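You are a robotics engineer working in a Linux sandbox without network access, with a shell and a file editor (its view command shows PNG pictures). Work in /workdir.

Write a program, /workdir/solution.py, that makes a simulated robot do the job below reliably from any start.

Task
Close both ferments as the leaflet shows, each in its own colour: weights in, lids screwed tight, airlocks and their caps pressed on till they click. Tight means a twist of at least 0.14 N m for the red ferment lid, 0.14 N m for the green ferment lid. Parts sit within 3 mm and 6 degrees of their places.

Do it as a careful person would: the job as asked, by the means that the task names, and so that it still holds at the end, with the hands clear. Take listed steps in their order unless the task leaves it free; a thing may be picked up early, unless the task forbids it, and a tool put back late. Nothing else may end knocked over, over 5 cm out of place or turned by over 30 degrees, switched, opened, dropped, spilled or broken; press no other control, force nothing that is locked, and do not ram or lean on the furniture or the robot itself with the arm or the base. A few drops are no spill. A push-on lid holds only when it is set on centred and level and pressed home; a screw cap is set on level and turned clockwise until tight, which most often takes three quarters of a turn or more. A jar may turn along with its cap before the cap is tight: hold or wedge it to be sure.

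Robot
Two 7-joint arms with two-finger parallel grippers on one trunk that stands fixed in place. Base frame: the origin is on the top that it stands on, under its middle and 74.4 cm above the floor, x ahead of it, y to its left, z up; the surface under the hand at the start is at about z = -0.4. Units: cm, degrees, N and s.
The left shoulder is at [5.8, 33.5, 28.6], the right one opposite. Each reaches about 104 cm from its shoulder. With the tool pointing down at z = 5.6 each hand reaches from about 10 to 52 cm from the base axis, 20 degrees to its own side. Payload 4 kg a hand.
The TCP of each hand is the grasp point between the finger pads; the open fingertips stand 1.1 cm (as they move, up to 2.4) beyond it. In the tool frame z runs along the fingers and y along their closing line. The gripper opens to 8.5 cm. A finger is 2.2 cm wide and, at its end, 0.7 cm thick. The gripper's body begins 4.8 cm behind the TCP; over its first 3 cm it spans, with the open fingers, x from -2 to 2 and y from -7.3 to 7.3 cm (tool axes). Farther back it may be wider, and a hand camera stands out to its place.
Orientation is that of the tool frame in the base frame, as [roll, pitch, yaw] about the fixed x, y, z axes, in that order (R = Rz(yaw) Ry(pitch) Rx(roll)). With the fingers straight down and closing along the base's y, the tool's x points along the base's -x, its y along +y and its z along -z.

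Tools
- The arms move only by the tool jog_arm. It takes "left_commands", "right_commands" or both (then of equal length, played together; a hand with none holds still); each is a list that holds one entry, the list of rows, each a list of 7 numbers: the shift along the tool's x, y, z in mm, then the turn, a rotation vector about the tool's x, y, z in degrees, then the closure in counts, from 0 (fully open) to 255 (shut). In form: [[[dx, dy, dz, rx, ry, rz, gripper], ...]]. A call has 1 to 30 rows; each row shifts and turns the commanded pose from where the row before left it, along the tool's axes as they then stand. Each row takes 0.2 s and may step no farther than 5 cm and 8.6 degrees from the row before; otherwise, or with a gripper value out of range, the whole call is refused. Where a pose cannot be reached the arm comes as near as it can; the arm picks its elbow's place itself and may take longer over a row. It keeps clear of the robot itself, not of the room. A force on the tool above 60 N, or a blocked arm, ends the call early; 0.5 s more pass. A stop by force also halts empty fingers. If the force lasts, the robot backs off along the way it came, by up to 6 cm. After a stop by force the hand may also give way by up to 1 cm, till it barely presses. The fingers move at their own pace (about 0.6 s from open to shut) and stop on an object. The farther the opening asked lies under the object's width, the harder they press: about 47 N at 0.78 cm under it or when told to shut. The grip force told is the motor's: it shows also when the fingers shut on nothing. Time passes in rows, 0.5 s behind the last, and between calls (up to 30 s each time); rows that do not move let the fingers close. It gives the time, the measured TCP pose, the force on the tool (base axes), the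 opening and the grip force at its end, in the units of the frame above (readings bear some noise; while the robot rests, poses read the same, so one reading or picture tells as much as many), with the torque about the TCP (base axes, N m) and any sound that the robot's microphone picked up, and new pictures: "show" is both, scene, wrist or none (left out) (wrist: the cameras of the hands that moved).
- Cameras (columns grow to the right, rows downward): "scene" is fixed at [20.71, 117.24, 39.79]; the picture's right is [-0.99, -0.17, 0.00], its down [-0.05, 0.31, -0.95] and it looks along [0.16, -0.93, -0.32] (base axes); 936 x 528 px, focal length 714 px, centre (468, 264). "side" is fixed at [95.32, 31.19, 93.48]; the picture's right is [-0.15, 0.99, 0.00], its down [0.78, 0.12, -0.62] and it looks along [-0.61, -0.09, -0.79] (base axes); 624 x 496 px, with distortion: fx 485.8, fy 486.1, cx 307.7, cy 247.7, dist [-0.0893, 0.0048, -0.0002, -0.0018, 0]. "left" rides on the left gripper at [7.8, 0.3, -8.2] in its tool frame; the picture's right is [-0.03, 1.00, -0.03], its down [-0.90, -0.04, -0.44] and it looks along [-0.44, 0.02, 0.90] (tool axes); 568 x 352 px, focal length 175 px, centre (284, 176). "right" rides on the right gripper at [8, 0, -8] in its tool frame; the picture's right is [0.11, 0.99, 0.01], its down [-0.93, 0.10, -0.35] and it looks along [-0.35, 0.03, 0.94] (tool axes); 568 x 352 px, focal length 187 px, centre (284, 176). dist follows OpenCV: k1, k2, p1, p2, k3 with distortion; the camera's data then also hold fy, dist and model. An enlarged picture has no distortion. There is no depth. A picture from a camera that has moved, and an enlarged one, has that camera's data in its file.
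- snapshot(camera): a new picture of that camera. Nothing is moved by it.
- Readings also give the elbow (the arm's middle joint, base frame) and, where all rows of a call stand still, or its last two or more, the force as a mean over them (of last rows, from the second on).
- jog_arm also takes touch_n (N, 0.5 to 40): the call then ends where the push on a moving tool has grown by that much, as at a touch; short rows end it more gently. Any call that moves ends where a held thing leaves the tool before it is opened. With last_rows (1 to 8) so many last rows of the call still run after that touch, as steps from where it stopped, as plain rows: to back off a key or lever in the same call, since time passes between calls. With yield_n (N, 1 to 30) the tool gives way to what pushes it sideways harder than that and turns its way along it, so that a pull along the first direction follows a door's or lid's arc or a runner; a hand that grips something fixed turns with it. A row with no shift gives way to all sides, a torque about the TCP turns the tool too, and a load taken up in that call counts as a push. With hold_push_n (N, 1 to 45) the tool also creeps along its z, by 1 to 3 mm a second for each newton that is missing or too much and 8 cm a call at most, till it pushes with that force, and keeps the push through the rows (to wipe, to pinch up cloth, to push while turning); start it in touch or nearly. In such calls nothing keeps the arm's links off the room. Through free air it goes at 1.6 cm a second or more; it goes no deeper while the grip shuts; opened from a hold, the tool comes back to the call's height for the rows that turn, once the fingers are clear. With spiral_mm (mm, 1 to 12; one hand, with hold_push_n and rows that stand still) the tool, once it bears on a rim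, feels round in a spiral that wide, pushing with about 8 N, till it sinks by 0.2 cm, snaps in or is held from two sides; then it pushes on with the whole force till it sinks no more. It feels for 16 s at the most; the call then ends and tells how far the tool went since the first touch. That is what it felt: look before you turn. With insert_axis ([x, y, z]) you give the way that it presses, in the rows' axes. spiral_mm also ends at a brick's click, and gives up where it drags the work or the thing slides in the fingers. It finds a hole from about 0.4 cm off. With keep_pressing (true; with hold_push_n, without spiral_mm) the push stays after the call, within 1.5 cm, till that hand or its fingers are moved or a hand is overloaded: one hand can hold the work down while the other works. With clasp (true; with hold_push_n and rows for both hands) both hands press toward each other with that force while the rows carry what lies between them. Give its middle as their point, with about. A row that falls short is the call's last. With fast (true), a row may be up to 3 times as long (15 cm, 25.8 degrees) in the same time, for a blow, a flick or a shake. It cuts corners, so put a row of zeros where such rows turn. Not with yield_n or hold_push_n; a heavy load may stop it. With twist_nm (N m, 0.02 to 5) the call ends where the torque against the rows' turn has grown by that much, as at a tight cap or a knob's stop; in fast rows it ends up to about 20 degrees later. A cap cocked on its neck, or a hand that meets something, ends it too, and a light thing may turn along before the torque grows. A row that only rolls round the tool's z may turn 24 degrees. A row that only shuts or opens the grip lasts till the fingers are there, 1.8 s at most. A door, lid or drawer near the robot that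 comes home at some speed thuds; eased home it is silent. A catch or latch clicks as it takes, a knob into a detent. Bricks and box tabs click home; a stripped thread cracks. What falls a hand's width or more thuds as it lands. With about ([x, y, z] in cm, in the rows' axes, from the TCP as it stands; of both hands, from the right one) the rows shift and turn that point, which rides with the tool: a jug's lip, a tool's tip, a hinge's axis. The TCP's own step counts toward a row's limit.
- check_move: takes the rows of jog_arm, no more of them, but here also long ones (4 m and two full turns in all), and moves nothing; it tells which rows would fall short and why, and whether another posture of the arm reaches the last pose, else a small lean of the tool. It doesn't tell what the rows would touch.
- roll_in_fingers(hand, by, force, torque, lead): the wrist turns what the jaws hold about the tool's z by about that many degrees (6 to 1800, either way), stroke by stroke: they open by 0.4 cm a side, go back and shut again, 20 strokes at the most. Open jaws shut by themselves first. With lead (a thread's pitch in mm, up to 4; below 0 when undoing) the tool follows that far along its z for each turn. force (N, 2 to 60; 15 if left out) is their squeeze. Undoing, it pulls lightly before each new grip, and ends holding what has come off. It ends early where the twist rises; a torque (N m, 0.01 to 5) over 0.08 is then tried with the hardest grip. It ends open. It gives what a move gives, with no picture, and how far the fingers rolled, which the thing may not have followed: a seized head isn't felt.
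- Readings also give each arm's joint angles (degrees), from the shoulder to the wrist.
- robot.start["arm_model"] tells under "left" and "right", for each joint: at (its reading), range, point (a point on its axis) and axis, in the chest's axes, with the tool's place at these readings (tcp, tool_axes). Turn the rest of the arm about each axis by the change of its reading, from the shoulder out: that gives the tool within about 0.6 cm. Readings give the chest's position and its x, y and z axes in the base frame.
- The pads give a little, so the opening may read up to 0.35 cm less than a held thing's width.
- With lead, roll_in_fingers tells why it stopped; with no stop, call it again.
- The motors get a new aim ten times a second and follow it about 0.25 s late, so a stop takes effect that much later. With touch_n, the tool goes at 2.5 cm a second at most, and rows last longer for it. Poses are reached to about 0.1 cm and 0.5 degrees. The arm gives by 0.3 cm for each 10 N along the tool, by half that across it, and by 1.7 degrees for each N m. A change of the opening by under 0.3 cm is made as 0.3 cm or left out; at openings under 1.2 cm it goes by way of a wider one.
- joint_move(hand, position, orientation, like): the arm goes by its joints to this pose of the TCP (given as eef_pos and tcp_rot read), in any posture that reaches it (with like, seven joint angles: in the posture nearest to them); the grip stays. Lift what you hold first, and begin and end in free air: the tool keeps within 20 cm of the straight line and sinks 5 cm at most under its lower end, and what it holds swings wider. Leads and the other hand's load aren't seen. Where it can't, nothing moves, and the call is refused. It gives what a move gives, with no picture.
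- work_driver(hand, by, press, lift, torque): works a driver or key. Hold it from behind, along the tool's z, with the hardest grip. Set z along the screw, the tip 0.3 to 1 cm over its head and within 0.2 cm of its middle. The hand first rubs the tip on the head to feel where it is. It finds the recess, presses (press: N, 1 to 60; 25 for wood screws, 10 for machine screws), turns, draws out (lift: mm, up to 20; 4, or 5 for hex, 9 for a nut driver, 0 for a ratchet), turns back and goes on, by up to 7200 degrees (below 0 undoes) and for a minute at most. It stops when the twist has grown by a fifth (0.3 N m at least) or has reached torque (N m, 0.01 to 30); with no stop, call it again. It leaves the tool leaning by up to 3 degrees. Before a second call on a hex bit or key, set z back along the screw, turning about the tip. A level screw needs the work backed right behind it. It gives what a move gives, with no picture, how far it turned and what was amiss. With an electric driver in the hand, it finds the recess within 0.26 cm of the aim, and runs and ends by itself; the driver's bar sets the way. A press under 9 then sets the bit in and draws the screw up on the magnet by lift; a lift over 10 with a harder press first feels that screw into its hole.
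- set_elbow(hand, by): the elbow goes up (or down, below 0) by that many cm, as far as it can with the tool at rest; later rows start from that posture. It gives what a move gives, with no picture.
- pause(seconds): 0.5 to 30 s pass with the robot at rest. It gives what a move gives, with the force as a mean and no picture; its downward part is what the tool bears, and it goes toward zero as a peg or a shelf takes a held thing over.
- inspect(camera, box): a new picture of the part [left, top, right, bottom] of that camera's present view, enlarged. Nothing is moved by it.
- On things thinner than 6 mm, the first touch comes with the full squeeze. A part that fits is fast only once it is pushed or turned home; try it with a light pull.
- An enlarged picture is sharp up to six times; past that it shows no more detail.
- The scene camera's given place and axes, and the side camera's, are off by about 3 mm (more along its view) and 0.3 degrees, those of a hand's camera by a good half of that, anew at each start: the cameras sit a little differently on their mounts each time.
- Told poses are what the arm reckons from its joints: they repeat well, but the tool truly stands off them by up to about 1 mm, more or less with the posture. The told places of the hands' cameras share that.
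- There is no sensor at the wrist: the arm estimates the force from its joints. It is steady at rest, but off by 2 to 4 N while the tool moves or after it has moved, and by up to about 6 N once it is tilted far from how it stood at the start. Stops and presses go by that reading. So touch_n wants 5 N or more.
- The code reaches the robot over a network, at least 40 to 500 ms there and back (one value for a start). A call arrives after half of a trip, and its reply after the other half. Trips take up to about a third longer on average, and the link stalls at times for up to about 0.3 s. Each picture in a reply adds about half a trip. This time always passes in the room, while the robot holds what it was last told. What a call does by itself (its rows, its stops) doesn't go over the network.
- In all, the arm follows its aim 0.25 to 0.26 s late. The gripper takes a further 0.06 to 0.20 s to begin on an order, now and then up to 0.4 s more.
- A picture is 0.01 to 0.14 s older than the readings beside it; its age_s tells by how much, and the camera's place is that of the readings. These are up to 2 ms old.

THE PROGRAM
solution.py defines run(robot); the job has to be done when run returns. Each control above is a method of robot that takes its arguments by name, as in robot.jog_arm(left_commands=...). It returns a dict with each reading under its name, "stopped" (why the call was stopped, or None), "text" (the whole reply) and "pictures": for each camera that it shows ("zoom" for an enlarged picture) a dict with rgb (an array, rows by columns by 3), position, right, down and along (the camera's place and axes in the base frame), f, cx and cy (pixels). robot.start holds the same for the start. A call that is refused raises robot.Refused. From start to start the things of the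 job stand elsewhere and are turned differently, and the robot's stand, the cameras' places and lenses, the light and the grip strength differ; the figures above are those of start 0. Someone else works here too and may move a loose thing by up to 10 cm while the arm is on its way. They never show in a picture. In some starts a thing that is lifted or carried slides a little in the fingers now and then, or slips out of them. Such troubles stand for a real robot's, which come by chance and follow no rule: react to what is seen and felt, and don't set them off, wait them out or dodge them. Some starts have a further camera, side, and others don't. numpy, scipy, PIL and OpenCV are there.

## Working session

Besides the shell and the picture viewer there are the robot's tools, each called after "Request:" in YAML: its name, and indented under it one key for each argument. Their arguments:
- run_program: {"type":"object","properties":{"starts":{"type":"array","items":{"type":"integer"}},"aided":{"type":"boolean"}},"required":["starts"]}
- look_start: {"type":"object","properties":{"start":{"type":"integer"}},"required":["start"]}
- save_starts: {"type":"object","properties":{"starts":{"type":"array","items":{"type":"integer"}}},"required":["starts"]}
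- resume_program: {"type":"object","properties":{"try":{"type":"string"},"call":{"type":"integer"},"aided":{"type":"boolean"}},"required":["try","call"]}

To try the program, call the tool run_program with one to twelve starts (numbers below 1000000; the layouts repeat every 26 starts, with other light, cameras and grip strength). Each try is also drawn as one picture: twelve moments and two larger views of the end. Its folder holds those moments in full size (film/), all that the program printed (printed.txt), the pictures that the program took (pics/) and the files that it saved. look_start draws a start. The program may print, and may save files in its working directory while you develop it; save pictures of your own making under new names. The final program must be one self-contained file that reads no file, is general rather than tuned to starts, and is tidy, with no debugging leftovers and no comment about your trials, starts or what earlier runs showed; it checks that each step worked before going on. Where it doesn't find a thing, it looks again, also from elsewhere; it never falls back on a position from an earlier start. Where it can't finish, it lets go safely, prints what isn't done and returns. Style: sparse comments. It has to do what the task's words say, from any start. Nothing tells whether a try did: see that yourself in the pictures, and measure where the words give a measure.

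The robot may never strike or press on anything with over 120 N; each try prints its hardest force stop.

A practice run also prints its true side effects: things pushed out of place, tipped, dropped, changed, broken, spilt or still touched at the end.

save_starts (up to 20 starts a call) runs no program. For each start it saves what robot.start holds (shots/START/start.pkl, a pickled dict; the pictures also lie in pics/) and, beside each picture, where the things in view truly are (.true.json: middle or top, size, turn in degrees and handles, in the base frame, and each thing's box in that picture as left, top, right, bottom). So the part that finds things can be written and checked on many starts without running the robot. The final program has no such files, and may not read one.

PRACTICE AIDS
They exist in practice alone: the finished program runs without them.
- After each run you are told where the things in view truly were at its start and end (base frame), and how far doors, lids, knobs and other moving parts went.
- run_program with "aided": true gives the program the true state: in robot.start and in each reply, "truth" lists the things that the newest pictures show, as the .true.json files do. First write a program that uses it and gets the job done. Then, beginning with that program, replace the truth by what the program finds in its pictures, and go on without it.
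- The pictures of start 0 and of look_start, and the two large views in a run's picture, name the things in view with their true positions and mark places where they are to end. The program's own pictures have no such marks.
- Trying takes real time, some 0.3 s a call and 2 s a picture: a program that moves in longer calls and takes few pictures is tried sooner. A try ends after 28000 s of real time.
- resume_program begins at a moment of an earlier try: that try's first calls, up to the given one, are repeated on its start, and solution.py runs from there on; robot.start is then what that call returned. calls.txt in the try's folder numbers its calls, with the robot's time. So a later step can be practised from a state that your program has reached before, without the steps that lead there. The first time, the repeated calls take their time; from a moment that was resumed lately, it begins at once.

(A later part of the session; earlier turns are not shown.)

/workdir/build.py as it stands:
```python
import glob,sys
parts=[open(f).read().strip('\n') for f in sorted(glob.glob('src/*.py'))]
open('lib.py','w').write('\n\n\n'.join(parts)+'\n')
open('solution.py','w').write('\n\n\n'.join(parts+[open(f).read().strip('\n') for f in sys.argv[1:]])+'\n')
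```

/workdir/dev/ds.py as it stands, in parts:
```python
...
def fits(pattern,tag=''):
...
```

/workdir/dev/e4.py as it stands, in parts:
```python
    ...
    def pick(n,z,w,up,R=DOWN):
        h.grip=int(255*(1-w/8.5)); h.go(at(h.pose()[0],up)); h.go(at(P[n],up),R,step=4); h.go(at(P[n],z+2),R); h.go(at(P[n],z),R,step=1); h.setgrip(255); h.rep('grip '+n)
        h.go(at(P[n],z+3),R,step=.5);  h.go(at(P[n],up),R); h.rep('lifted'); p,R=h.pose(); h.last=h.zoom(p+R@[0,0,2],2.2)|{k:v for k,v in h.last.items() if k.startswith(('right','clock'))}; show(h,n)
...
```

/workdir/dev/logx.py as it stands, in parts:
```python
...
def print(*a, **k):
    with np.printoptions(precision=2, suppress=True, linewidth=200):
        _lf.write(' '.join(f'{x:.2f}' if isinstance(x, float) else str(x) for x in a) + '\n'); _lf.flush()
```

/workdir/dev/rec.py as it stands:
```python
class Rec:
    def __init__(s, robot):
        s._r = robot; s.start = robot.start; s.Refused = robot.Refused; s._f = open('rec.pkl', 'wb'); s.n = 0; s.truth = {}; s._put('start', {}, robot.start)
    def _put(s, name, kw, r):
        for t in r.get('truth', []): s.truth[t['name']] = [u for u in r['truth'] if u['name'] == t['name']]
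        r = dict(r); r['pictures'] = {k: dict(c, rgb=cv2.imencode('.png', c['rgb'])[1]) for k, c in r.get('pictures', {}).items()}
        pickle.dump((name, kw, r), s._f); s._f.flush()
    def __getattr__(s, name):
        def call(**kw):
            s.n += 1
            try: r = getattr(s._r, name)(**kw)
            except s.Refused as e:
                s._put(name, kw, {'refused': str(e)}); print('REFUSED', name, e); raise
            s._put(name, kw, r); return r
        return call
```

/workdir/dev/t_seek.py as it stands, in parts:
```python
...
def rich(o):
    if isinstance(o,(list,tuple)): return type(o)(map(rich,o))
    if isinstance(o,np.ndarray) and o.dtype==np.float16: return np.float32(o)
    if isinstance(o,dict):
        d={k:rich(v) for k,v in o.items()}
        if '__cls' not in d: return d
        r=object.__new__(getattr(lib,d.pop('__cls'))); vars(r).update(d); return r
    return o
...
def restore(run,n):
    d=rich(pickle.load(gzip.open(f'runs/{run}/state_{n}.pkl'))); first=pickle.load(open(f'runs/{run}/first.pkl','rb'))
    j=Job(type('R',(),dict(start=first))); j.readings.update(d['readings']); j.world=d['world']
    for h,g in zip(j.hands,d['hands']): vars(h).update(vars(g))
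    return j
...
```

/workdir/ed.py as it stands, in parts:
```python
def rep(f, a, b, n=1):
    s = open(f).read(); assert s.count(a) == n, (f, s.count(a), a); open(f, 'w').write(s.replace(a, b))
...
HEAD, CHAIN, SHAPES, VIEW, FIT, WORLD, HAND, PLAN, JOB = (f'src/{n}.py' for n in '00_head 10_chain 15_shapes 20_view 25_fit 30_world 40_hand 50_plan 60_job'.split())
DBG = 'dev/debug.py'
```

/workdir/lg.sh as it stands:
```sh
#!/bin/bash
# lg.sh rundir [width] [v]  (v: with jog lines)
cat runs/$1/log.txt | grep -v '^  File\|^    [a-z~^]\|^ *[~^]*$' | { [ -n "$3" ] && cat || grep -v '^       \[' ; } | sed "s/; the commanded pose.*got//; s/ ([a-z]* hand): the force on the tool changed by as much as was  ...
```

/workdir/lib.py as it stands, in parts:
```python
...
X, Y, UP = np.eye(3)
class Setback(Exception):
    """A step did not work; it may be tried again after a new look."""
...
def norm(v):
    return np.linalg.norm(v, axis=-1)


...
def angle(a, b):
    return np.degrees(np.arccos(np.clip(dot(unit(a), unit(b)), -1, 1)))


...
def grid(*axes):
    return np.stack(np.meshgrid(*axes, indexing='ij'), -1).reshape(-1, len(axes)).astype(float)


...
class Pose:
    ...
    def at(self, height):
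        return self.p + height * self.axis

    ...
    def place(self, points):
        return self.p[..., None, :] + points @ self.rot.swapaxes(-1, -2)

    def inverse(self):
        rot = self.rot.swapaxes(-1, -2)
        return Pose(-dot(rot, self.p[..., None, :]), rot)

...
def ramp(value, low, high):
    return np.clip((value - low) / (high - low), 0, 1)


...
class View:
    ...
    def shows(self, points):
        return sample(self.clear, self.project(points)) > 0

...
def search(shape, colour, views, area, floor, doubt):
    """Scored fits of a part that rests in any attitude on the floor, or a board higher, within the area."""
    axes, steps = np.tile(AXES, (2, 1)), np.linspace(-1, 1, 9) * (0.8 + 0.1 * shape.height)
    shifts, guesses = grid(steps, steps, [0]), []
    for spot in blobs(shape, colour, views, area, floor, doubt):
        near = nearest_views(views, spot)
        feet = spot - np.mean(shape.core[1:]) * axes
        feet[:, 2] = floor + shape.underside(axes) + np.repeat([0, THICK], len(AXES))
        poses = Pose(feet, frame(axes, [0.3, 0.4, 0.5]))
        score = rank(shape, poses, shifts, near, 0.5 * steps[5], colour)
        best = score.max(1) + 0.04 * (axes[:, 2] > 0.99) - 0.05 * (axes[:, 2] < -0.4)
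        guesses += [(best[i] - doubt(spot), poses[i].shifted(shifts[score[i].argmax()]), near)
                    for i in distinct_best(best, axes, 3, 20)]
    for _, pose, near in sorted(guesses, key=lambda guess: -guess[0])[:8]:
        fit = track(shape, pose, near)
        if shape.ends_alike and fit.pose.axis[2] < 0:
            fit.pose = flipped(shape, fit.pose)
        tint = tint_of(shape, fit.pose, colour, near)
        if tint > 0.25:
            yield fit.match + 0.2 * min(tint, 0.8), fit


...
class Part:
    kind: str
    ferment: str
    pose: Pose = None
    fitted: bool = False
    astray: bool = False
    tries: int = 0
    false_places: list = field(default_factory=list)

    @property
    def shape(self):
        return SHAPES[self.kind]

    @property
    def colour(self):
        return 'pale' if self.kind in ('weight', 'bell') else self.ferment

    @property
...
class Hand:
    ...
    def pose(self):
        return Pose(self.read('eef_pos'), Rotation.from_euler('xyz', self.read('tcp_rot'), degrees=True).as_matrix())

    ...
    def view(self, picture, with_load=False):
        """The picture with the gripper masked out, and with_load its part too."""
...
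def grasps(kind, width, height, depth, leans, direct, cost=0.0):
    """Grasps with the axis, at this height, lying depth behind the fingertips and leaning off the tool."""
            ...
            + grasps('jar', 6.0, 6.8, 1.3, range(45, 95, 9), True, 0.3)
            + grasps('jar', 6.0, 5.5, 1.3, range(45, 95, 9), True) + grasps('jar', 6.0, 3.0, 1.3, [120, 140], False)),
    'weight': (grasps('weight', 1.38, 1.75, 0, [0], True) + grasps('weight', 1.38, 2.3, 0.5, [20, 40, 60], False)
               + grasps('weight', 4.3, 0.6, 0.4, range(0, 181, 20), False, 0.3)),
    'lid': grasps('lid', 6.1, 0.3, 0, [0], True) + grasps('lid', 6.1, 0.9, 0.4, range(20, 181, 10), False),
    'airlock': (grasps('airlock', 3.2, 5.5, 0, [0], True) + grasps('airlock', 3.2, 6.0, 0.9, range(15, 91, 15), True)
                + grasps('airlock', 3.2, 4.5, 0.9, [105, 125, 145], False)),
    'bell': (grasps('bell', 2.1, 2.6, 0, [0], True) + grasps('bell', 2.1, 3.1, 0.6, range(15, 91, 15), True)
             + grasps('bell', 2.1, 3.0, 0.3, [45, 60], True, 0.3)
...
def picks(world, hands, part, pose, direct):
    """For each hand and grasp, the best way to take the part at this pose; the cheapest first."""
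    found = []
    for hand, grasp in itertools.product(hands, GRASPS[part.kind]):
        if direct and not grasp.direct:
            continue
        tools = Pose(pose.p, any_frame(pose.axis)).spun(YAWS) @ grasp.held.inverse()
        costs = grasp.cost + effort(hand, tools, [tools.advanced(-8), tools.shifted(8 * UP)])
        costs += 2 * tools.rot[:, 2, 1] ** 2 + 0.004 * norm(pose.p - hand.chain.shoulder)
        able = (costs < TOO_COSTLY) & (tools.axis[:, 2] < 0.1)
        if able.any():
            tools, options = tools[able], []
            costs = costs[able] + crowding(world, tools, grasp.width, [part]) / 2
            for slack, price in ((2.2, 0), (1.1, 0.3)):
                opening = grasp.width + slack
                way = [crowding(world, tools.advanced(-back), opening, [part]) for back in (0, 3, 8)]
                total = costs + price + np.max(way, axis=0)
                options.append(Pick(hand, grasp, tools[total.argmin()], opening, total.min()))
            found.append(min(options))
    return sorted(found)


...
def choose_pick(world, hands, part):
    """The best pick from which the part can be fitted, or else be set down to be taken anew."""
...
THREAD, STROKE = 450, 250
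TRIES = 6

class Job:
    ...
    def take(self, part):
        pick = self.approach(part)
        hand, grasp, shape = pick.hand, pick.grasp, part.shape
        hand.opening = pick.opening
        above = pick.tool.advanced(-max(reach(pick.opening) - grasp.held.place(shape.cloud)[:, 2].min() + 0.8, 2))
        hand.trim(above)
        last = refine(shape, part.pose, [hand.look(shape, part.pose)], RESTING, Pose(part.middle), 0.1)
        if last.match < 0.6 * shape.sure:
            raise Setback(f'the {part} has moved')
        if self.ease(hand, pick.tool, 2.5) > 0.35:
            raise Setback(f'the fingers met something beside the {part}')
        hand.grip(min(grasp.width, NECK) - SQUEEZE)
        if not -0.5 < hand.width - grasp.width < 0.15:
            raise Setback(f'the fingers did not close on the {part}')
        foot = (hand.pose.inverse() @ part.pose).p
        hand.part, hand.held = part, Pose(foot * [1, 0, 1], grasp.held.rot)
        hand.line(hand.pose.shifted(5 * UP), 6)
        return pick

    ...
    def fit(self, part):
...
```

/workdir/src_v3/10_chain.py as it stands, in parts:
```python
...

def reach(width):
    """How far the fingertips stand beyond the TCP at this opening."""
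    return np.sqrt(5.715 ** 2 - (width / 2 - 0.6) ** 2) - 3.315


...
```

View /workdir/tmp/b.png

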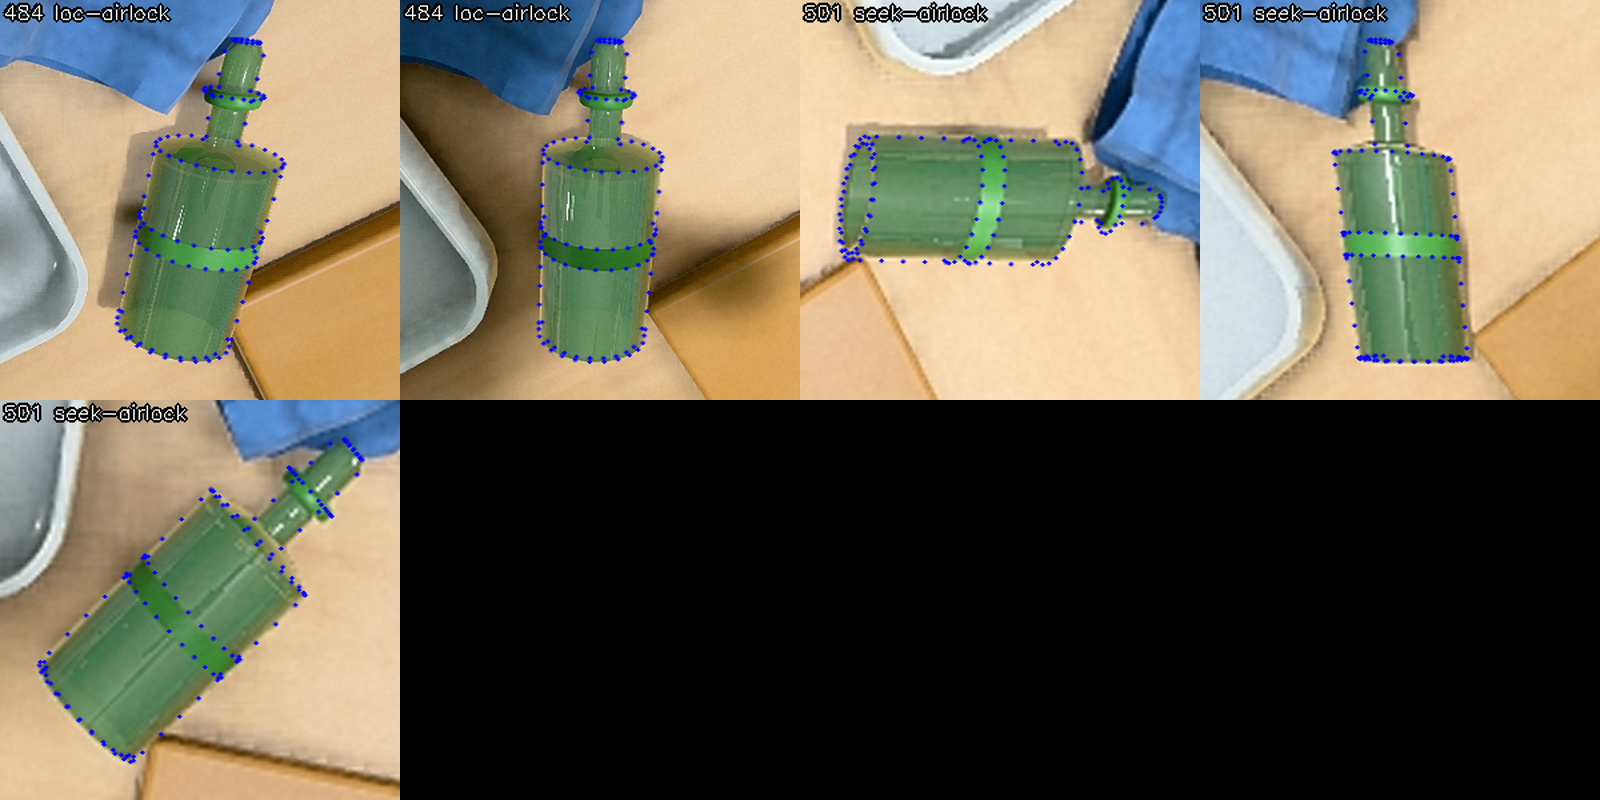

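```bash
cd /workdir && sed -n 62,110p src/10_chain.py; cat dev/e7.py; cat > tmp/e.py <<'EOF'
from ed import *
rep(PLAN, """                + grasps('airlock', 3.2, 4.5, 0.9, [105, 125, 145], False)),
""", """                + grasps('airlock', 3.2, 4.2, 0.9, [70, 90], True, 0.6)
                + grasps('airlock', 3.2, 7.4, 0.9, [50, 70, 90], True, 0.6)
                + grasps('airlock', 3.2, 5.5, 0.25, [90], False)
                + grasps('airlock', 3.2, 3.6, 0.7, [90, 105, 125, 145], False)),
""")
rep(PLAN, """            + grasps('jar', 6.0, 5.5, 1.3, range(45, 95, 9), True) + grasps('jar', 6.0, 3.0, 1.3, [120, 140], False)),
""", """            + grasps('jar', 6.0, 5.5, 1.3, range(45, 95, 9), True)
            + grasps('jar', 6.0, 3.0, 1.3, [90, 120, 140], False)),
""")
rep(PLAN, """            for slack, price in ((2.2, 0), (1.1, 0.3)):
""", """            for bump in part.bumps:
                costs += ramp(norm(tools.place(fingertips(grasp.width)) - bump).min(1), 2, 0)
            for slack, price in ((2.2, 0), (1.1, 0.3), (0.45, 1.1)):
""")
rep(PLAN, "total = costs + price + np.max(way, axis=0)", "total = costs + price + 0.5 * slack * len(part.bumps) + np.max(way, axis=0)")
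rep(WORLD, """    false_places: list = field(default_factory=list)
""", """    false_places: list = field(default_factory=list)
    bumps: list = field(default_factory=list)
""")
rep(JOB, """            raise Setback(f'the fingers met something beside the {part}')
""", """            part.bumps.extend(pick.tool.place(fingertips(grasp.width)))
            raise Setback(f'the fingers met something beside the {part}')
""")
rep(JOB, """            raise Setback(f'the fingers did not close on the {part}')
""", """            part.bumps.extend(pick.tool.place(fingertips(grasp.width)))
            raise Setback(f'the fingers did not close on the {part}')
        part.bumps.clear()
""")
rep(CHAIN, """def reach(""", """def fingertips(opening):
    return grid([0], [-opening / 2, opening / 2], [reach(opening)])


def reach(""")
rep(FIT, """        if tint > 0.25:
            yield fit.match + 0.2 * min(tint, 0.8), fit
""", """        shown = sum(view.shows(fit.pose.place(shape.cloud)).mean() for view in near)
        if tint > 0.25:
            yield fit.match + 0.2 * min(tint, 0.8) - 0.4 * ramp(shown, 1.8, 0.8), fit
""")
rep(JOB, "TRIES = 6", "TRIES = 8")
rep(DBG, "vars(r).update(d); return r", "vars(r).update({'bumps': [], **d} if 'false_places' in d else d); return r")
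rep('dev/t_seek.py', "vars(r).update(d); return r", "vars(r).update({'bumps': [], **d} if 'false_places' in d else d); return r")
EOF
./e; ./py dev/t_seek.py '023*'; cat > tmp/t6.py <<'EOF'
from dev.sv import *
j=restore('023_start3',475); w=j.world; p=w.parts['green','airlock']
p.pose=[r for r in fits('023_start3','loc') if r['n']==484][0]['pose']
for i in range(5):
    t0=time.time(); k=choose_pick(w,j.hands,p); print(k.hand.side,round(k.cost,2),k.opening,k.grasp.held.inverse().at(reach(3.2)),round(angle(k.grasp.held.axis,-UP)),k.tool.axis,k.rest is not None,round(time.time()-t0,1))
    p.bumps.extend(k.tool.place(fingertips(3.2)))
EOF
./py tmp/t6.py
```

```text
        return (like + change)[np.arange(len(best)), best]

    def easiest(self, poses):
        both = self.solve(poses)
        return both[np.arange(len(both)), self.strain(both).argmin(1)]

    def slack(self, q):
        """Degrees left to the nearest end of a joint; a stretched elbow counts as an end."""
        low = self.limits[:, 0] + [0, 0, 0, 18, 0, 0, 0]
        return np.minimum(q - low, self.limits[:, 1] - q).min(-1)

    def strain(self, q):
        """How awkward the postures are; infinite where they can't be taken."""
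        slack = self.slack(q)
        cost = (q[..., 6] / 170) ** 4 + (q[..., 4] / 110) ** 2 + np.maximum(0, 1 - slack / 12) ** 2
        cost = cost + 0.6 * np.maximum(0, 1 - np.abs(q[..., 5]) / 20) + 0.3 * (q[..., 5] < 0)
        return np.where(slack > 2, cost, np.inf)


OPEN = 8.5


def reach(width):
    """How far the fingertips stand beyond the TCP at this opening."""
    return np.sqrt(5.715 ** 2 - (width / 2 - 0.6) ** 2) - 3.315


def tool_blocks(width):
    """The gripper and wrist as convex clouds of points in the tool frame, the two pads first."""
    inner, tip = width / 2, reach(width)
    pad = np.vstack([grid([-1.1, 0, 1.1], [inner, inner + 0.72], tip - np.array([0.35, 1.2, 2.4, 3.7])),
                     grid([-0.8, 0, 0.8], [inner, inner + 0.72], [tip])])
    back = grid([-0.75, 0.75], [inner + 0.7, inner + 1.35], tip - np.array([0.7, 2.0, 3.7]))
    knuckle = np.vstack([grid([-1.9, 0, 1.9], [inner + 0.1, inner + 1.4], [tip - 3.9, tip - 5.2]),
                         grid([-1.4, 1.4], [inner + 3.2], [tip - 4.6, tip - 5.8])])
    link = np.vstack([knuckle[-4:], grid([-1.4, 1.4], [6.3 + 0.15 * inner], [-6.2 - 0.6 * inner, -9]),
                      grid([-1.9, 1.9], [inner + 0.1], [tip - 4.6]), grid([-1.9, 1.9], [1.0], [-8])])
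    blocks = [block * [1, side, 1] for block in (pad, back, knuckle, link) for side in (1, -1)]
    blocks.append(np.vstack([grid([-1.7, 0, 1.7], [-2, 0, 2], [-4.8]), grid([-1.7, 1.7], [-4.2, 4.2], [-8])]))
    blocks.append(np.vstack([circle(4.0, z, 10) for z in (-10, -13, -19, -23)]))
    blocks.append(np.vstack([circle(5.0, z, 10) for z in (-27, -31, -35)]))
    blocks.append(grid([6.4, 9.9], [-1.9, 1.9], [-8.0, -11.5]))
    blocks.append(grid([-5.8], [-1.9, 1.9], [-8.1, -11.9]))
    blocks.append(circle(8.2, -14.5, 14))
    return blocks
RESUME='/workdir/runs/020_start8/state_565.pkl'
def _exp(j):
    w=j.world; bell=w.parts['red','bell']; air=w.carrier(bell); h=j.hands[0]; _J['part']=bell
    def measure():
        h.grip(OPEN); seat=w.seat(bell)
        vs=j.watch(h,bell.shape,seat,overlooks(h,seat.at(3.8),OVER_SEAT),without=w.stack('red'))
        a=refine(air.shape,air.pose,vs,SIDEWAYS,start=.12); air.pose=a.pose; b=refine(bell.shape,seat,vs,SIDEWAYS); _draw('m'); bell.pose=b.pose
        d=b.pose.p-w.seat(bell).p; t,u=_true(bell),_true(air); print('OFFSET',d,a.match,b.match,np.subtract(t['centre'],u['centre']),t['yaw'],u['yaw'],u['centre']); return d
    def nudge(move,twist,press):
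        tip=Pose(np.array([0,2.2,reach(3.5)])); top=Pose(w.seat(bell).at(3.8),frame(-UP,np.cross(move,UP))).spun([0,180])
        tools=top@tip.inverse(); top=top[(effort(h,tools)+crowding(w,tools,3.5,w.stack('red'))).argmin()]
        start=top.shifted(-move/2).spun(-twist/2)@tip.inverse(); h.opening=3.5
        j.travel(h,start.advanced(-5)); h.trim(start.advanced(-2)); left=j.ease(h,start.advanced(.4),.8,press); print('left',left)
        top=top.shifted((h.pose.p[2]-start.p[2])*UP); s=np.linspace(-.5,.5,13)
        h.follow(top.shifted(s[:,None]*move).spun(s*twist)@tip.inverse(),hold_push_n=press)
        h.line(h.pose.advanced(-.5),.5); h.line(h.pose.advanced(-4),4)
    d=measure()
    nudge(-d,60,5); d=measure()
    nudge(-d if norm(d)>.15 else .3*X,0,5); d=measure()
    nudge(-d if norm(d)>.15 else .3*Y,90,8); d=measure()
Job.run=_exp
unused: [] long: [] lines 1908
023_start18 486 bell (array([-0.03, -0.08,  0.21]), 87, 0.81) 89 2s
023_start19 252 lid (array([-0.16,  0.18,  0.08]), 1, 0.88) 0 1s
023_start19 272 lid (array([-0.02,  0.22,  0.06]), 1, 0.89) 0 3s
023_start3 501 airlock (array([ 0.07, -0.02, -0.31]), 88, 0.58) 90 2s
023_start3 520 airlock (array([ 0.07,  0.01, -0.34]), 88, 0.57) 90 3s
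023_start3 540 airlock (array([ 0.06,  0.01, -0.28]), 89, 0.56) 90 2s
023_start3 561 airlock (array([ 0.08, -0.01, -0.34]), 88, 0.58) 90 2s
023_start3 574 airlock (array([-17.89,  16.08,  12.17]), 82, 0.24) 90 1s
023_start3 685 bell (array([ 0.15,  0.03, -0.1 ]), 85, 0.82) 89 2s
right 3.81 4.300000000000001 [-0.9  0.   4.2] 90 [-0.01  0.01 -1.  ] False 1.2
right 5.35 3.6500000000000004 [-0.9  0.   6. ] 90 [-0.01  0.01 -1.  ] False 9.1
right 7.46 3.6500000000000004 [-0.9  0.   4.2] 90 [-0.01  0.01 -1.  ] False 8.6
right 8.45 3.6500000000000004 [-0.9  0.   6. ] 90 [-0.01  0.01 -1.  ] False 9.3
right 10.56 3.6500000000000004 [-0.9  0.   4.2] 90 [-0.01  0.01 -1.  ] False 8.8
```

```bash
cd /workdir && sed -i 's/price + 0.5 \* slack \* len/price + 0.3 * slack * len/' src/50_plan.py && echo "RESUME='/workdir/runs/023_start3/state_475.pkl'" > dev/e8.py && python3 build.py dev/logx.py dev/rec.py dev/debug.py dev/e8.py
```

```text
(no output)
```

Request:
resume_program:
  try: "023_start3"
  call: 475
  aided: true

```text
start 3: the program ran to its end; ended at 1193 s after 185 calls; force stops 0; side effects: none; picture: runs/024_start3/film.png
truly, at the start (base frame, cm): ferment stand middle [21.4, -13.2, 0.9], turned -130.0 degrees; chilli jar middle [46.2, 16.7, 4.8], turned -104.0 degrees; pickle weight middle [21.2, 20.7, 1.5], turned 63.0 degrees; airlock bell middle [29.1, 20.0, 2.4], turned -171.0 degrees; gherkin jar middle [26.2, -51.0, 6.2], turned -104.0 degrees; pickle weight middle [17.1, -50.0, 1.9], turned -98.0 degrees; airlock bell middle [31.1, -43.5, 2.4], turned 105.0 degrees; red ferment lid middle [41.9, 35.3, 1.5], turned 6.0 degrees; red airlock middle [33.9, 34.9, 2.1], turned -26.0 degrees; red airlock cap middle [24.3, 29.2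, 1.1], turned 45.0 degrees; green ferment lid middle [18.3, -41.1, 1.5], turned -98.0 degrees; green airlock middle [37.1, -32.5, 0.9], turned -133.0 degrees; green airlock cap middle [18.2, -33.2, 1.1], turned -144.0 degrees; blue t-shirt middle [48.8, -42.6, 1.7], its own corners (two of the hem, then the upper outer ends) [[54.3, -33.8, -0.6], [50.8, -37.6, 1.0], [46.2, -30.1, 1.0], [56.3, -51.2, -0.6]], the middle of its top edge [43.9, -35.0, -0.6], 23% lying open; butter muslin middle [52.8, -15.0, 2.4], its own corners [[40.2, -10.8, 3.2], [47.7, -22.0, -0.3], [52.2, -26.5, 1.2], [52.7, -14.4, 5.8]], 28% lying open; ferment leaflet middle [61.7, 26.0, 12.5], turned -107.0 degrees
truly, at the end (base frame, cm): ferment stand middle [21.5, -13.2, 0.9], turned -130.0 degrees; chilli jar middle [25.5, -9.1, 6.5], turned 85.0 degrees; pickle weight middle [25.6, -8.9, 10.0], turned 82.0 degrees; airlock bell middle [25.6, -9.0, 16.9], turned 178.0 degrees; gherkin jar middle [18.2, -17.7, 6.5], turned -88.0 degrees; pickle weight middle [18.1, -17.6, 10.0], turned 0.0 degrees; airlock bell middle [18.1, -17.7, 16.9], turned 121.0 degrees; red ferment lid middle [25.5, -9.1, 12.0], turned -149.0 degrees; red airlock middle [25.5, -9.1, 16.0], turned 27.0 degrees; red airlock cap middle [25.5, -9.1, 20.1], turned 81.0 degrees; green ferment lid middle [18.2, -17.7, 12.0], turned -76.0 degrees; green airlock middle [18.2, -17.7, 16.0], turned 169.0 degrees; green airlock cap middle [18.2, -17.7, 20.1], turned -94.0 degrees; address label middle [12.0, -93.1, 6.8], turned -98.0 degrees; label feeder middle [14.6, -93.4, 3.0], turned -98.0 degrees; fruit leather box middle [2.4, -87.2, 1.0], turned -110.0 degrees
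```

```bash
cd /workdir && ./lg.sh 024_start3 200 | tail -60; python3 build.py && wc solution.py && grep -n "open(\|pickle\|truth\|RESUME\|debug" solution.py | head
```

```text
[475 870s] 0r == green airlock
 confirm [483 899s] True [0.69, 0.49] m 0.32 0.69 0.69 at [ 37.14 -32.55 0.86] tilt 89.9 err [ 0.04 -0.05 -0.04] true tilt 90 
 pick [484 902s] right cost 3.70 lean 90.00 tooltilt 0.14 open 4.30 [-13. 22. -16. 128. 10. 32. -54.]
 taken m 0.74
 carrier [496 919s] m 0.44 0.64 moved [ 0.28 -0.04 -0.05] at [ 18.24 -17.72 11.93] tilt 0.0 err [ 0.04 -0.12 -0.07] true tilt 0
 load [498 922s] m 0.68 0.69 0.70 moved [ 0.11 0. -0.37] 2.97 at [ 18.34 -17.77 19.56] tilt 3.0 err [-0.06 0.03 -0.04] true tilt 4
 DONE [506 937s] true foot on carrier [0. 0. 0.75] tilt 0 yaw 169.00 -76.00
[506 937s] 83r == red bell
 confirm [512 951s] True [0.89, 0.63] m 0.63 0.88 0.88 at [29.18 20.06 2.36] tilt 0.0 err [ 0.08 0.06 -0.04] true tilt 0 open -0.75 m 0.63 0.88
 pick [513 953s] right cost 0.33 lean 0.00 tooltilt 0.00 open 4.30 [ 62. 45. -8. 71. 7. 64. -11.]
 taken m 0.82
 carrier [524 970s] m 0.89 0.89 moved [ 0.09 0.01 -0.13] at [25.57 -9.01 15.99] tilt 0.1 err [ 0.07 0.09 -0.01] true tilt 0
 load [526 972s] m 0.76 0.70 0.72 moved [-0.03 -0. -0.1 ] 1.98 at [25.68 -9. 24.7 ] tilt 2.0 err [0.18 0.1 0.1 ] true tilt 0
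 seated [540 992s] True m 0.65 [0.07 0.03 0. ]
 DONE [540 992s] true foot on carrier [0.1 0.1 3.25] tilt 0 yaw 178.00 27.00
[540 992s] 142r == green bell
 confirm [544 999s] True [0.89, 0.66] m 0.66 0.89 0.88 at [ 31.26 -43.55 2.34] tilt 0.0 err [ 0.16 -0.05 -0.06] true tilt 0 open -0.67 m 0.66 0.89
 pick [545 1002s] right cost 0.39 lean 15.00 tooltilt 15.00 open 4.30 [ -4. 25. 22. 116. -8. 56. 16.]
 taken m 0.80
 carrier [556 1018s] m 0.82 0.86 moved [0.05 0.01 0.03] at [ 18.3 -17.71 15.99] tilt 0.1 err [ 0.1 -0.01 -0.01] true tilt 0
 load [558 1020s] m 0.65 0.65 0.66 moved [-0.03 0.02 -0.03] 0.16 at [ 18.33 -17.65 24.62] tilt 0.6 err [ 0.03 -0.05 -0.08] true tilt 1
 seated [573 1045s] True m 0.58 [-0.08 0.03 0. ]
 DONE [573 1045s] true foot on carrier [-0.1 0.1 3.25] tilt 0 yaw 120.00 169.00
[573 1045s] 203r == red cap
 confirm [578 1054s] True [0.77, 0.57] m 0.57 0.78 0.79 at [24.43 29.2 1.19] tilt 0.0 err [0.13 0. 0.09] true tilt 0 open -0.47 m 0.57 0.78
 pick [579 1056s] right cost 2.70 lean 0.00 tooltilt 0.00 open 6.02 [ 66. 58. -20. 52. 18. 73. -68.]
 taken m 0.78
 carrier [591 1075s] m 0.69 0.89 moved [-0.02 0.02 0.03] at [25.59 -9. 16.02] tilt 0.1 err [0.09 0.1 0.02] true tilt 0
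 load [593 1077s] m 0.57 0.77 0.77 moved [0.01 0.02 0.02] 0.13 at [25.66 -8.98 23.42] tilt 0.2 err [0.06 0.12 0.12] true tilt 0
 DONE [600 1089s] true foot on carrier [0. 0. 7.7] tilt 0 yaw 81.00 27.00
[600 1089s] 256r == green cap
 confirm [604 1100s] True [0.83, 0.57] m 0.56 0.83 0.84 at [ 18.33 -33.27 1.09] tilt 0.0 err [ 0.13 -0.07 -0.01] true tilt 0 open -0.58 m 0.56 0.83
 pick [605 1106s] right cost 5.07 lean 30.00 tooltilt 30.00 open 6.02 STAGE [ 7. 28. 10. 128. -4. 53. 6.]
 taken m 0.86
 load [613 1116s] m 0.74 0.76 0.75 moved [ 0.04 -0. 0.03] 0.03 at [ 18.29 -33.29 5.94] tilt 0.2 err [ 0.09 0.01 -0.06] true tilt 0
 confirm [623 1135s] True [0.81, 0.5] m 0.49 0.81 0.79 at [34.89 7.17 0.09] tilt 0.0 err [0.09 0.07 0.19] true tilt 0 open -0.80 m 0.49 0.81
 pick [624 1137s] right cost 0.32 lean 0.00 tooltilt 0.00 open 6.02 [48. 39. -9. 93. 8. 49. -0.]
 taken m 0.73
 carrier [635 1152s] m 0.91 0.91 moved [ 0.05 -0.06 0.01] at [ 18.3 -17.63 16. ] tilt 0.1 err [ 0.1 0.07 -0. ] true tilt 0
 load [637 1154s] m 0.53 0.78 0.77 moved [ 0.03 -0. 0.03] 0.43 at [ 18.33 -17.55 23.31] tilt 0.5 err [0.13 0.05 0.11] true tilt 0
 DONE [645 1168s] true foot on carrier [0. 0. 7.7] tilt 0 yaw -94.00 169.00
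 seated [651 1174s] True m 0.80 [0.06 0.01 0.02]
 seated [657 1184s] True m 0.81 [-0.07 0.07 0.02]
Both ferments are closed.
[660 1193s] END 373.40
 1908 10656 91797 solution.py
```

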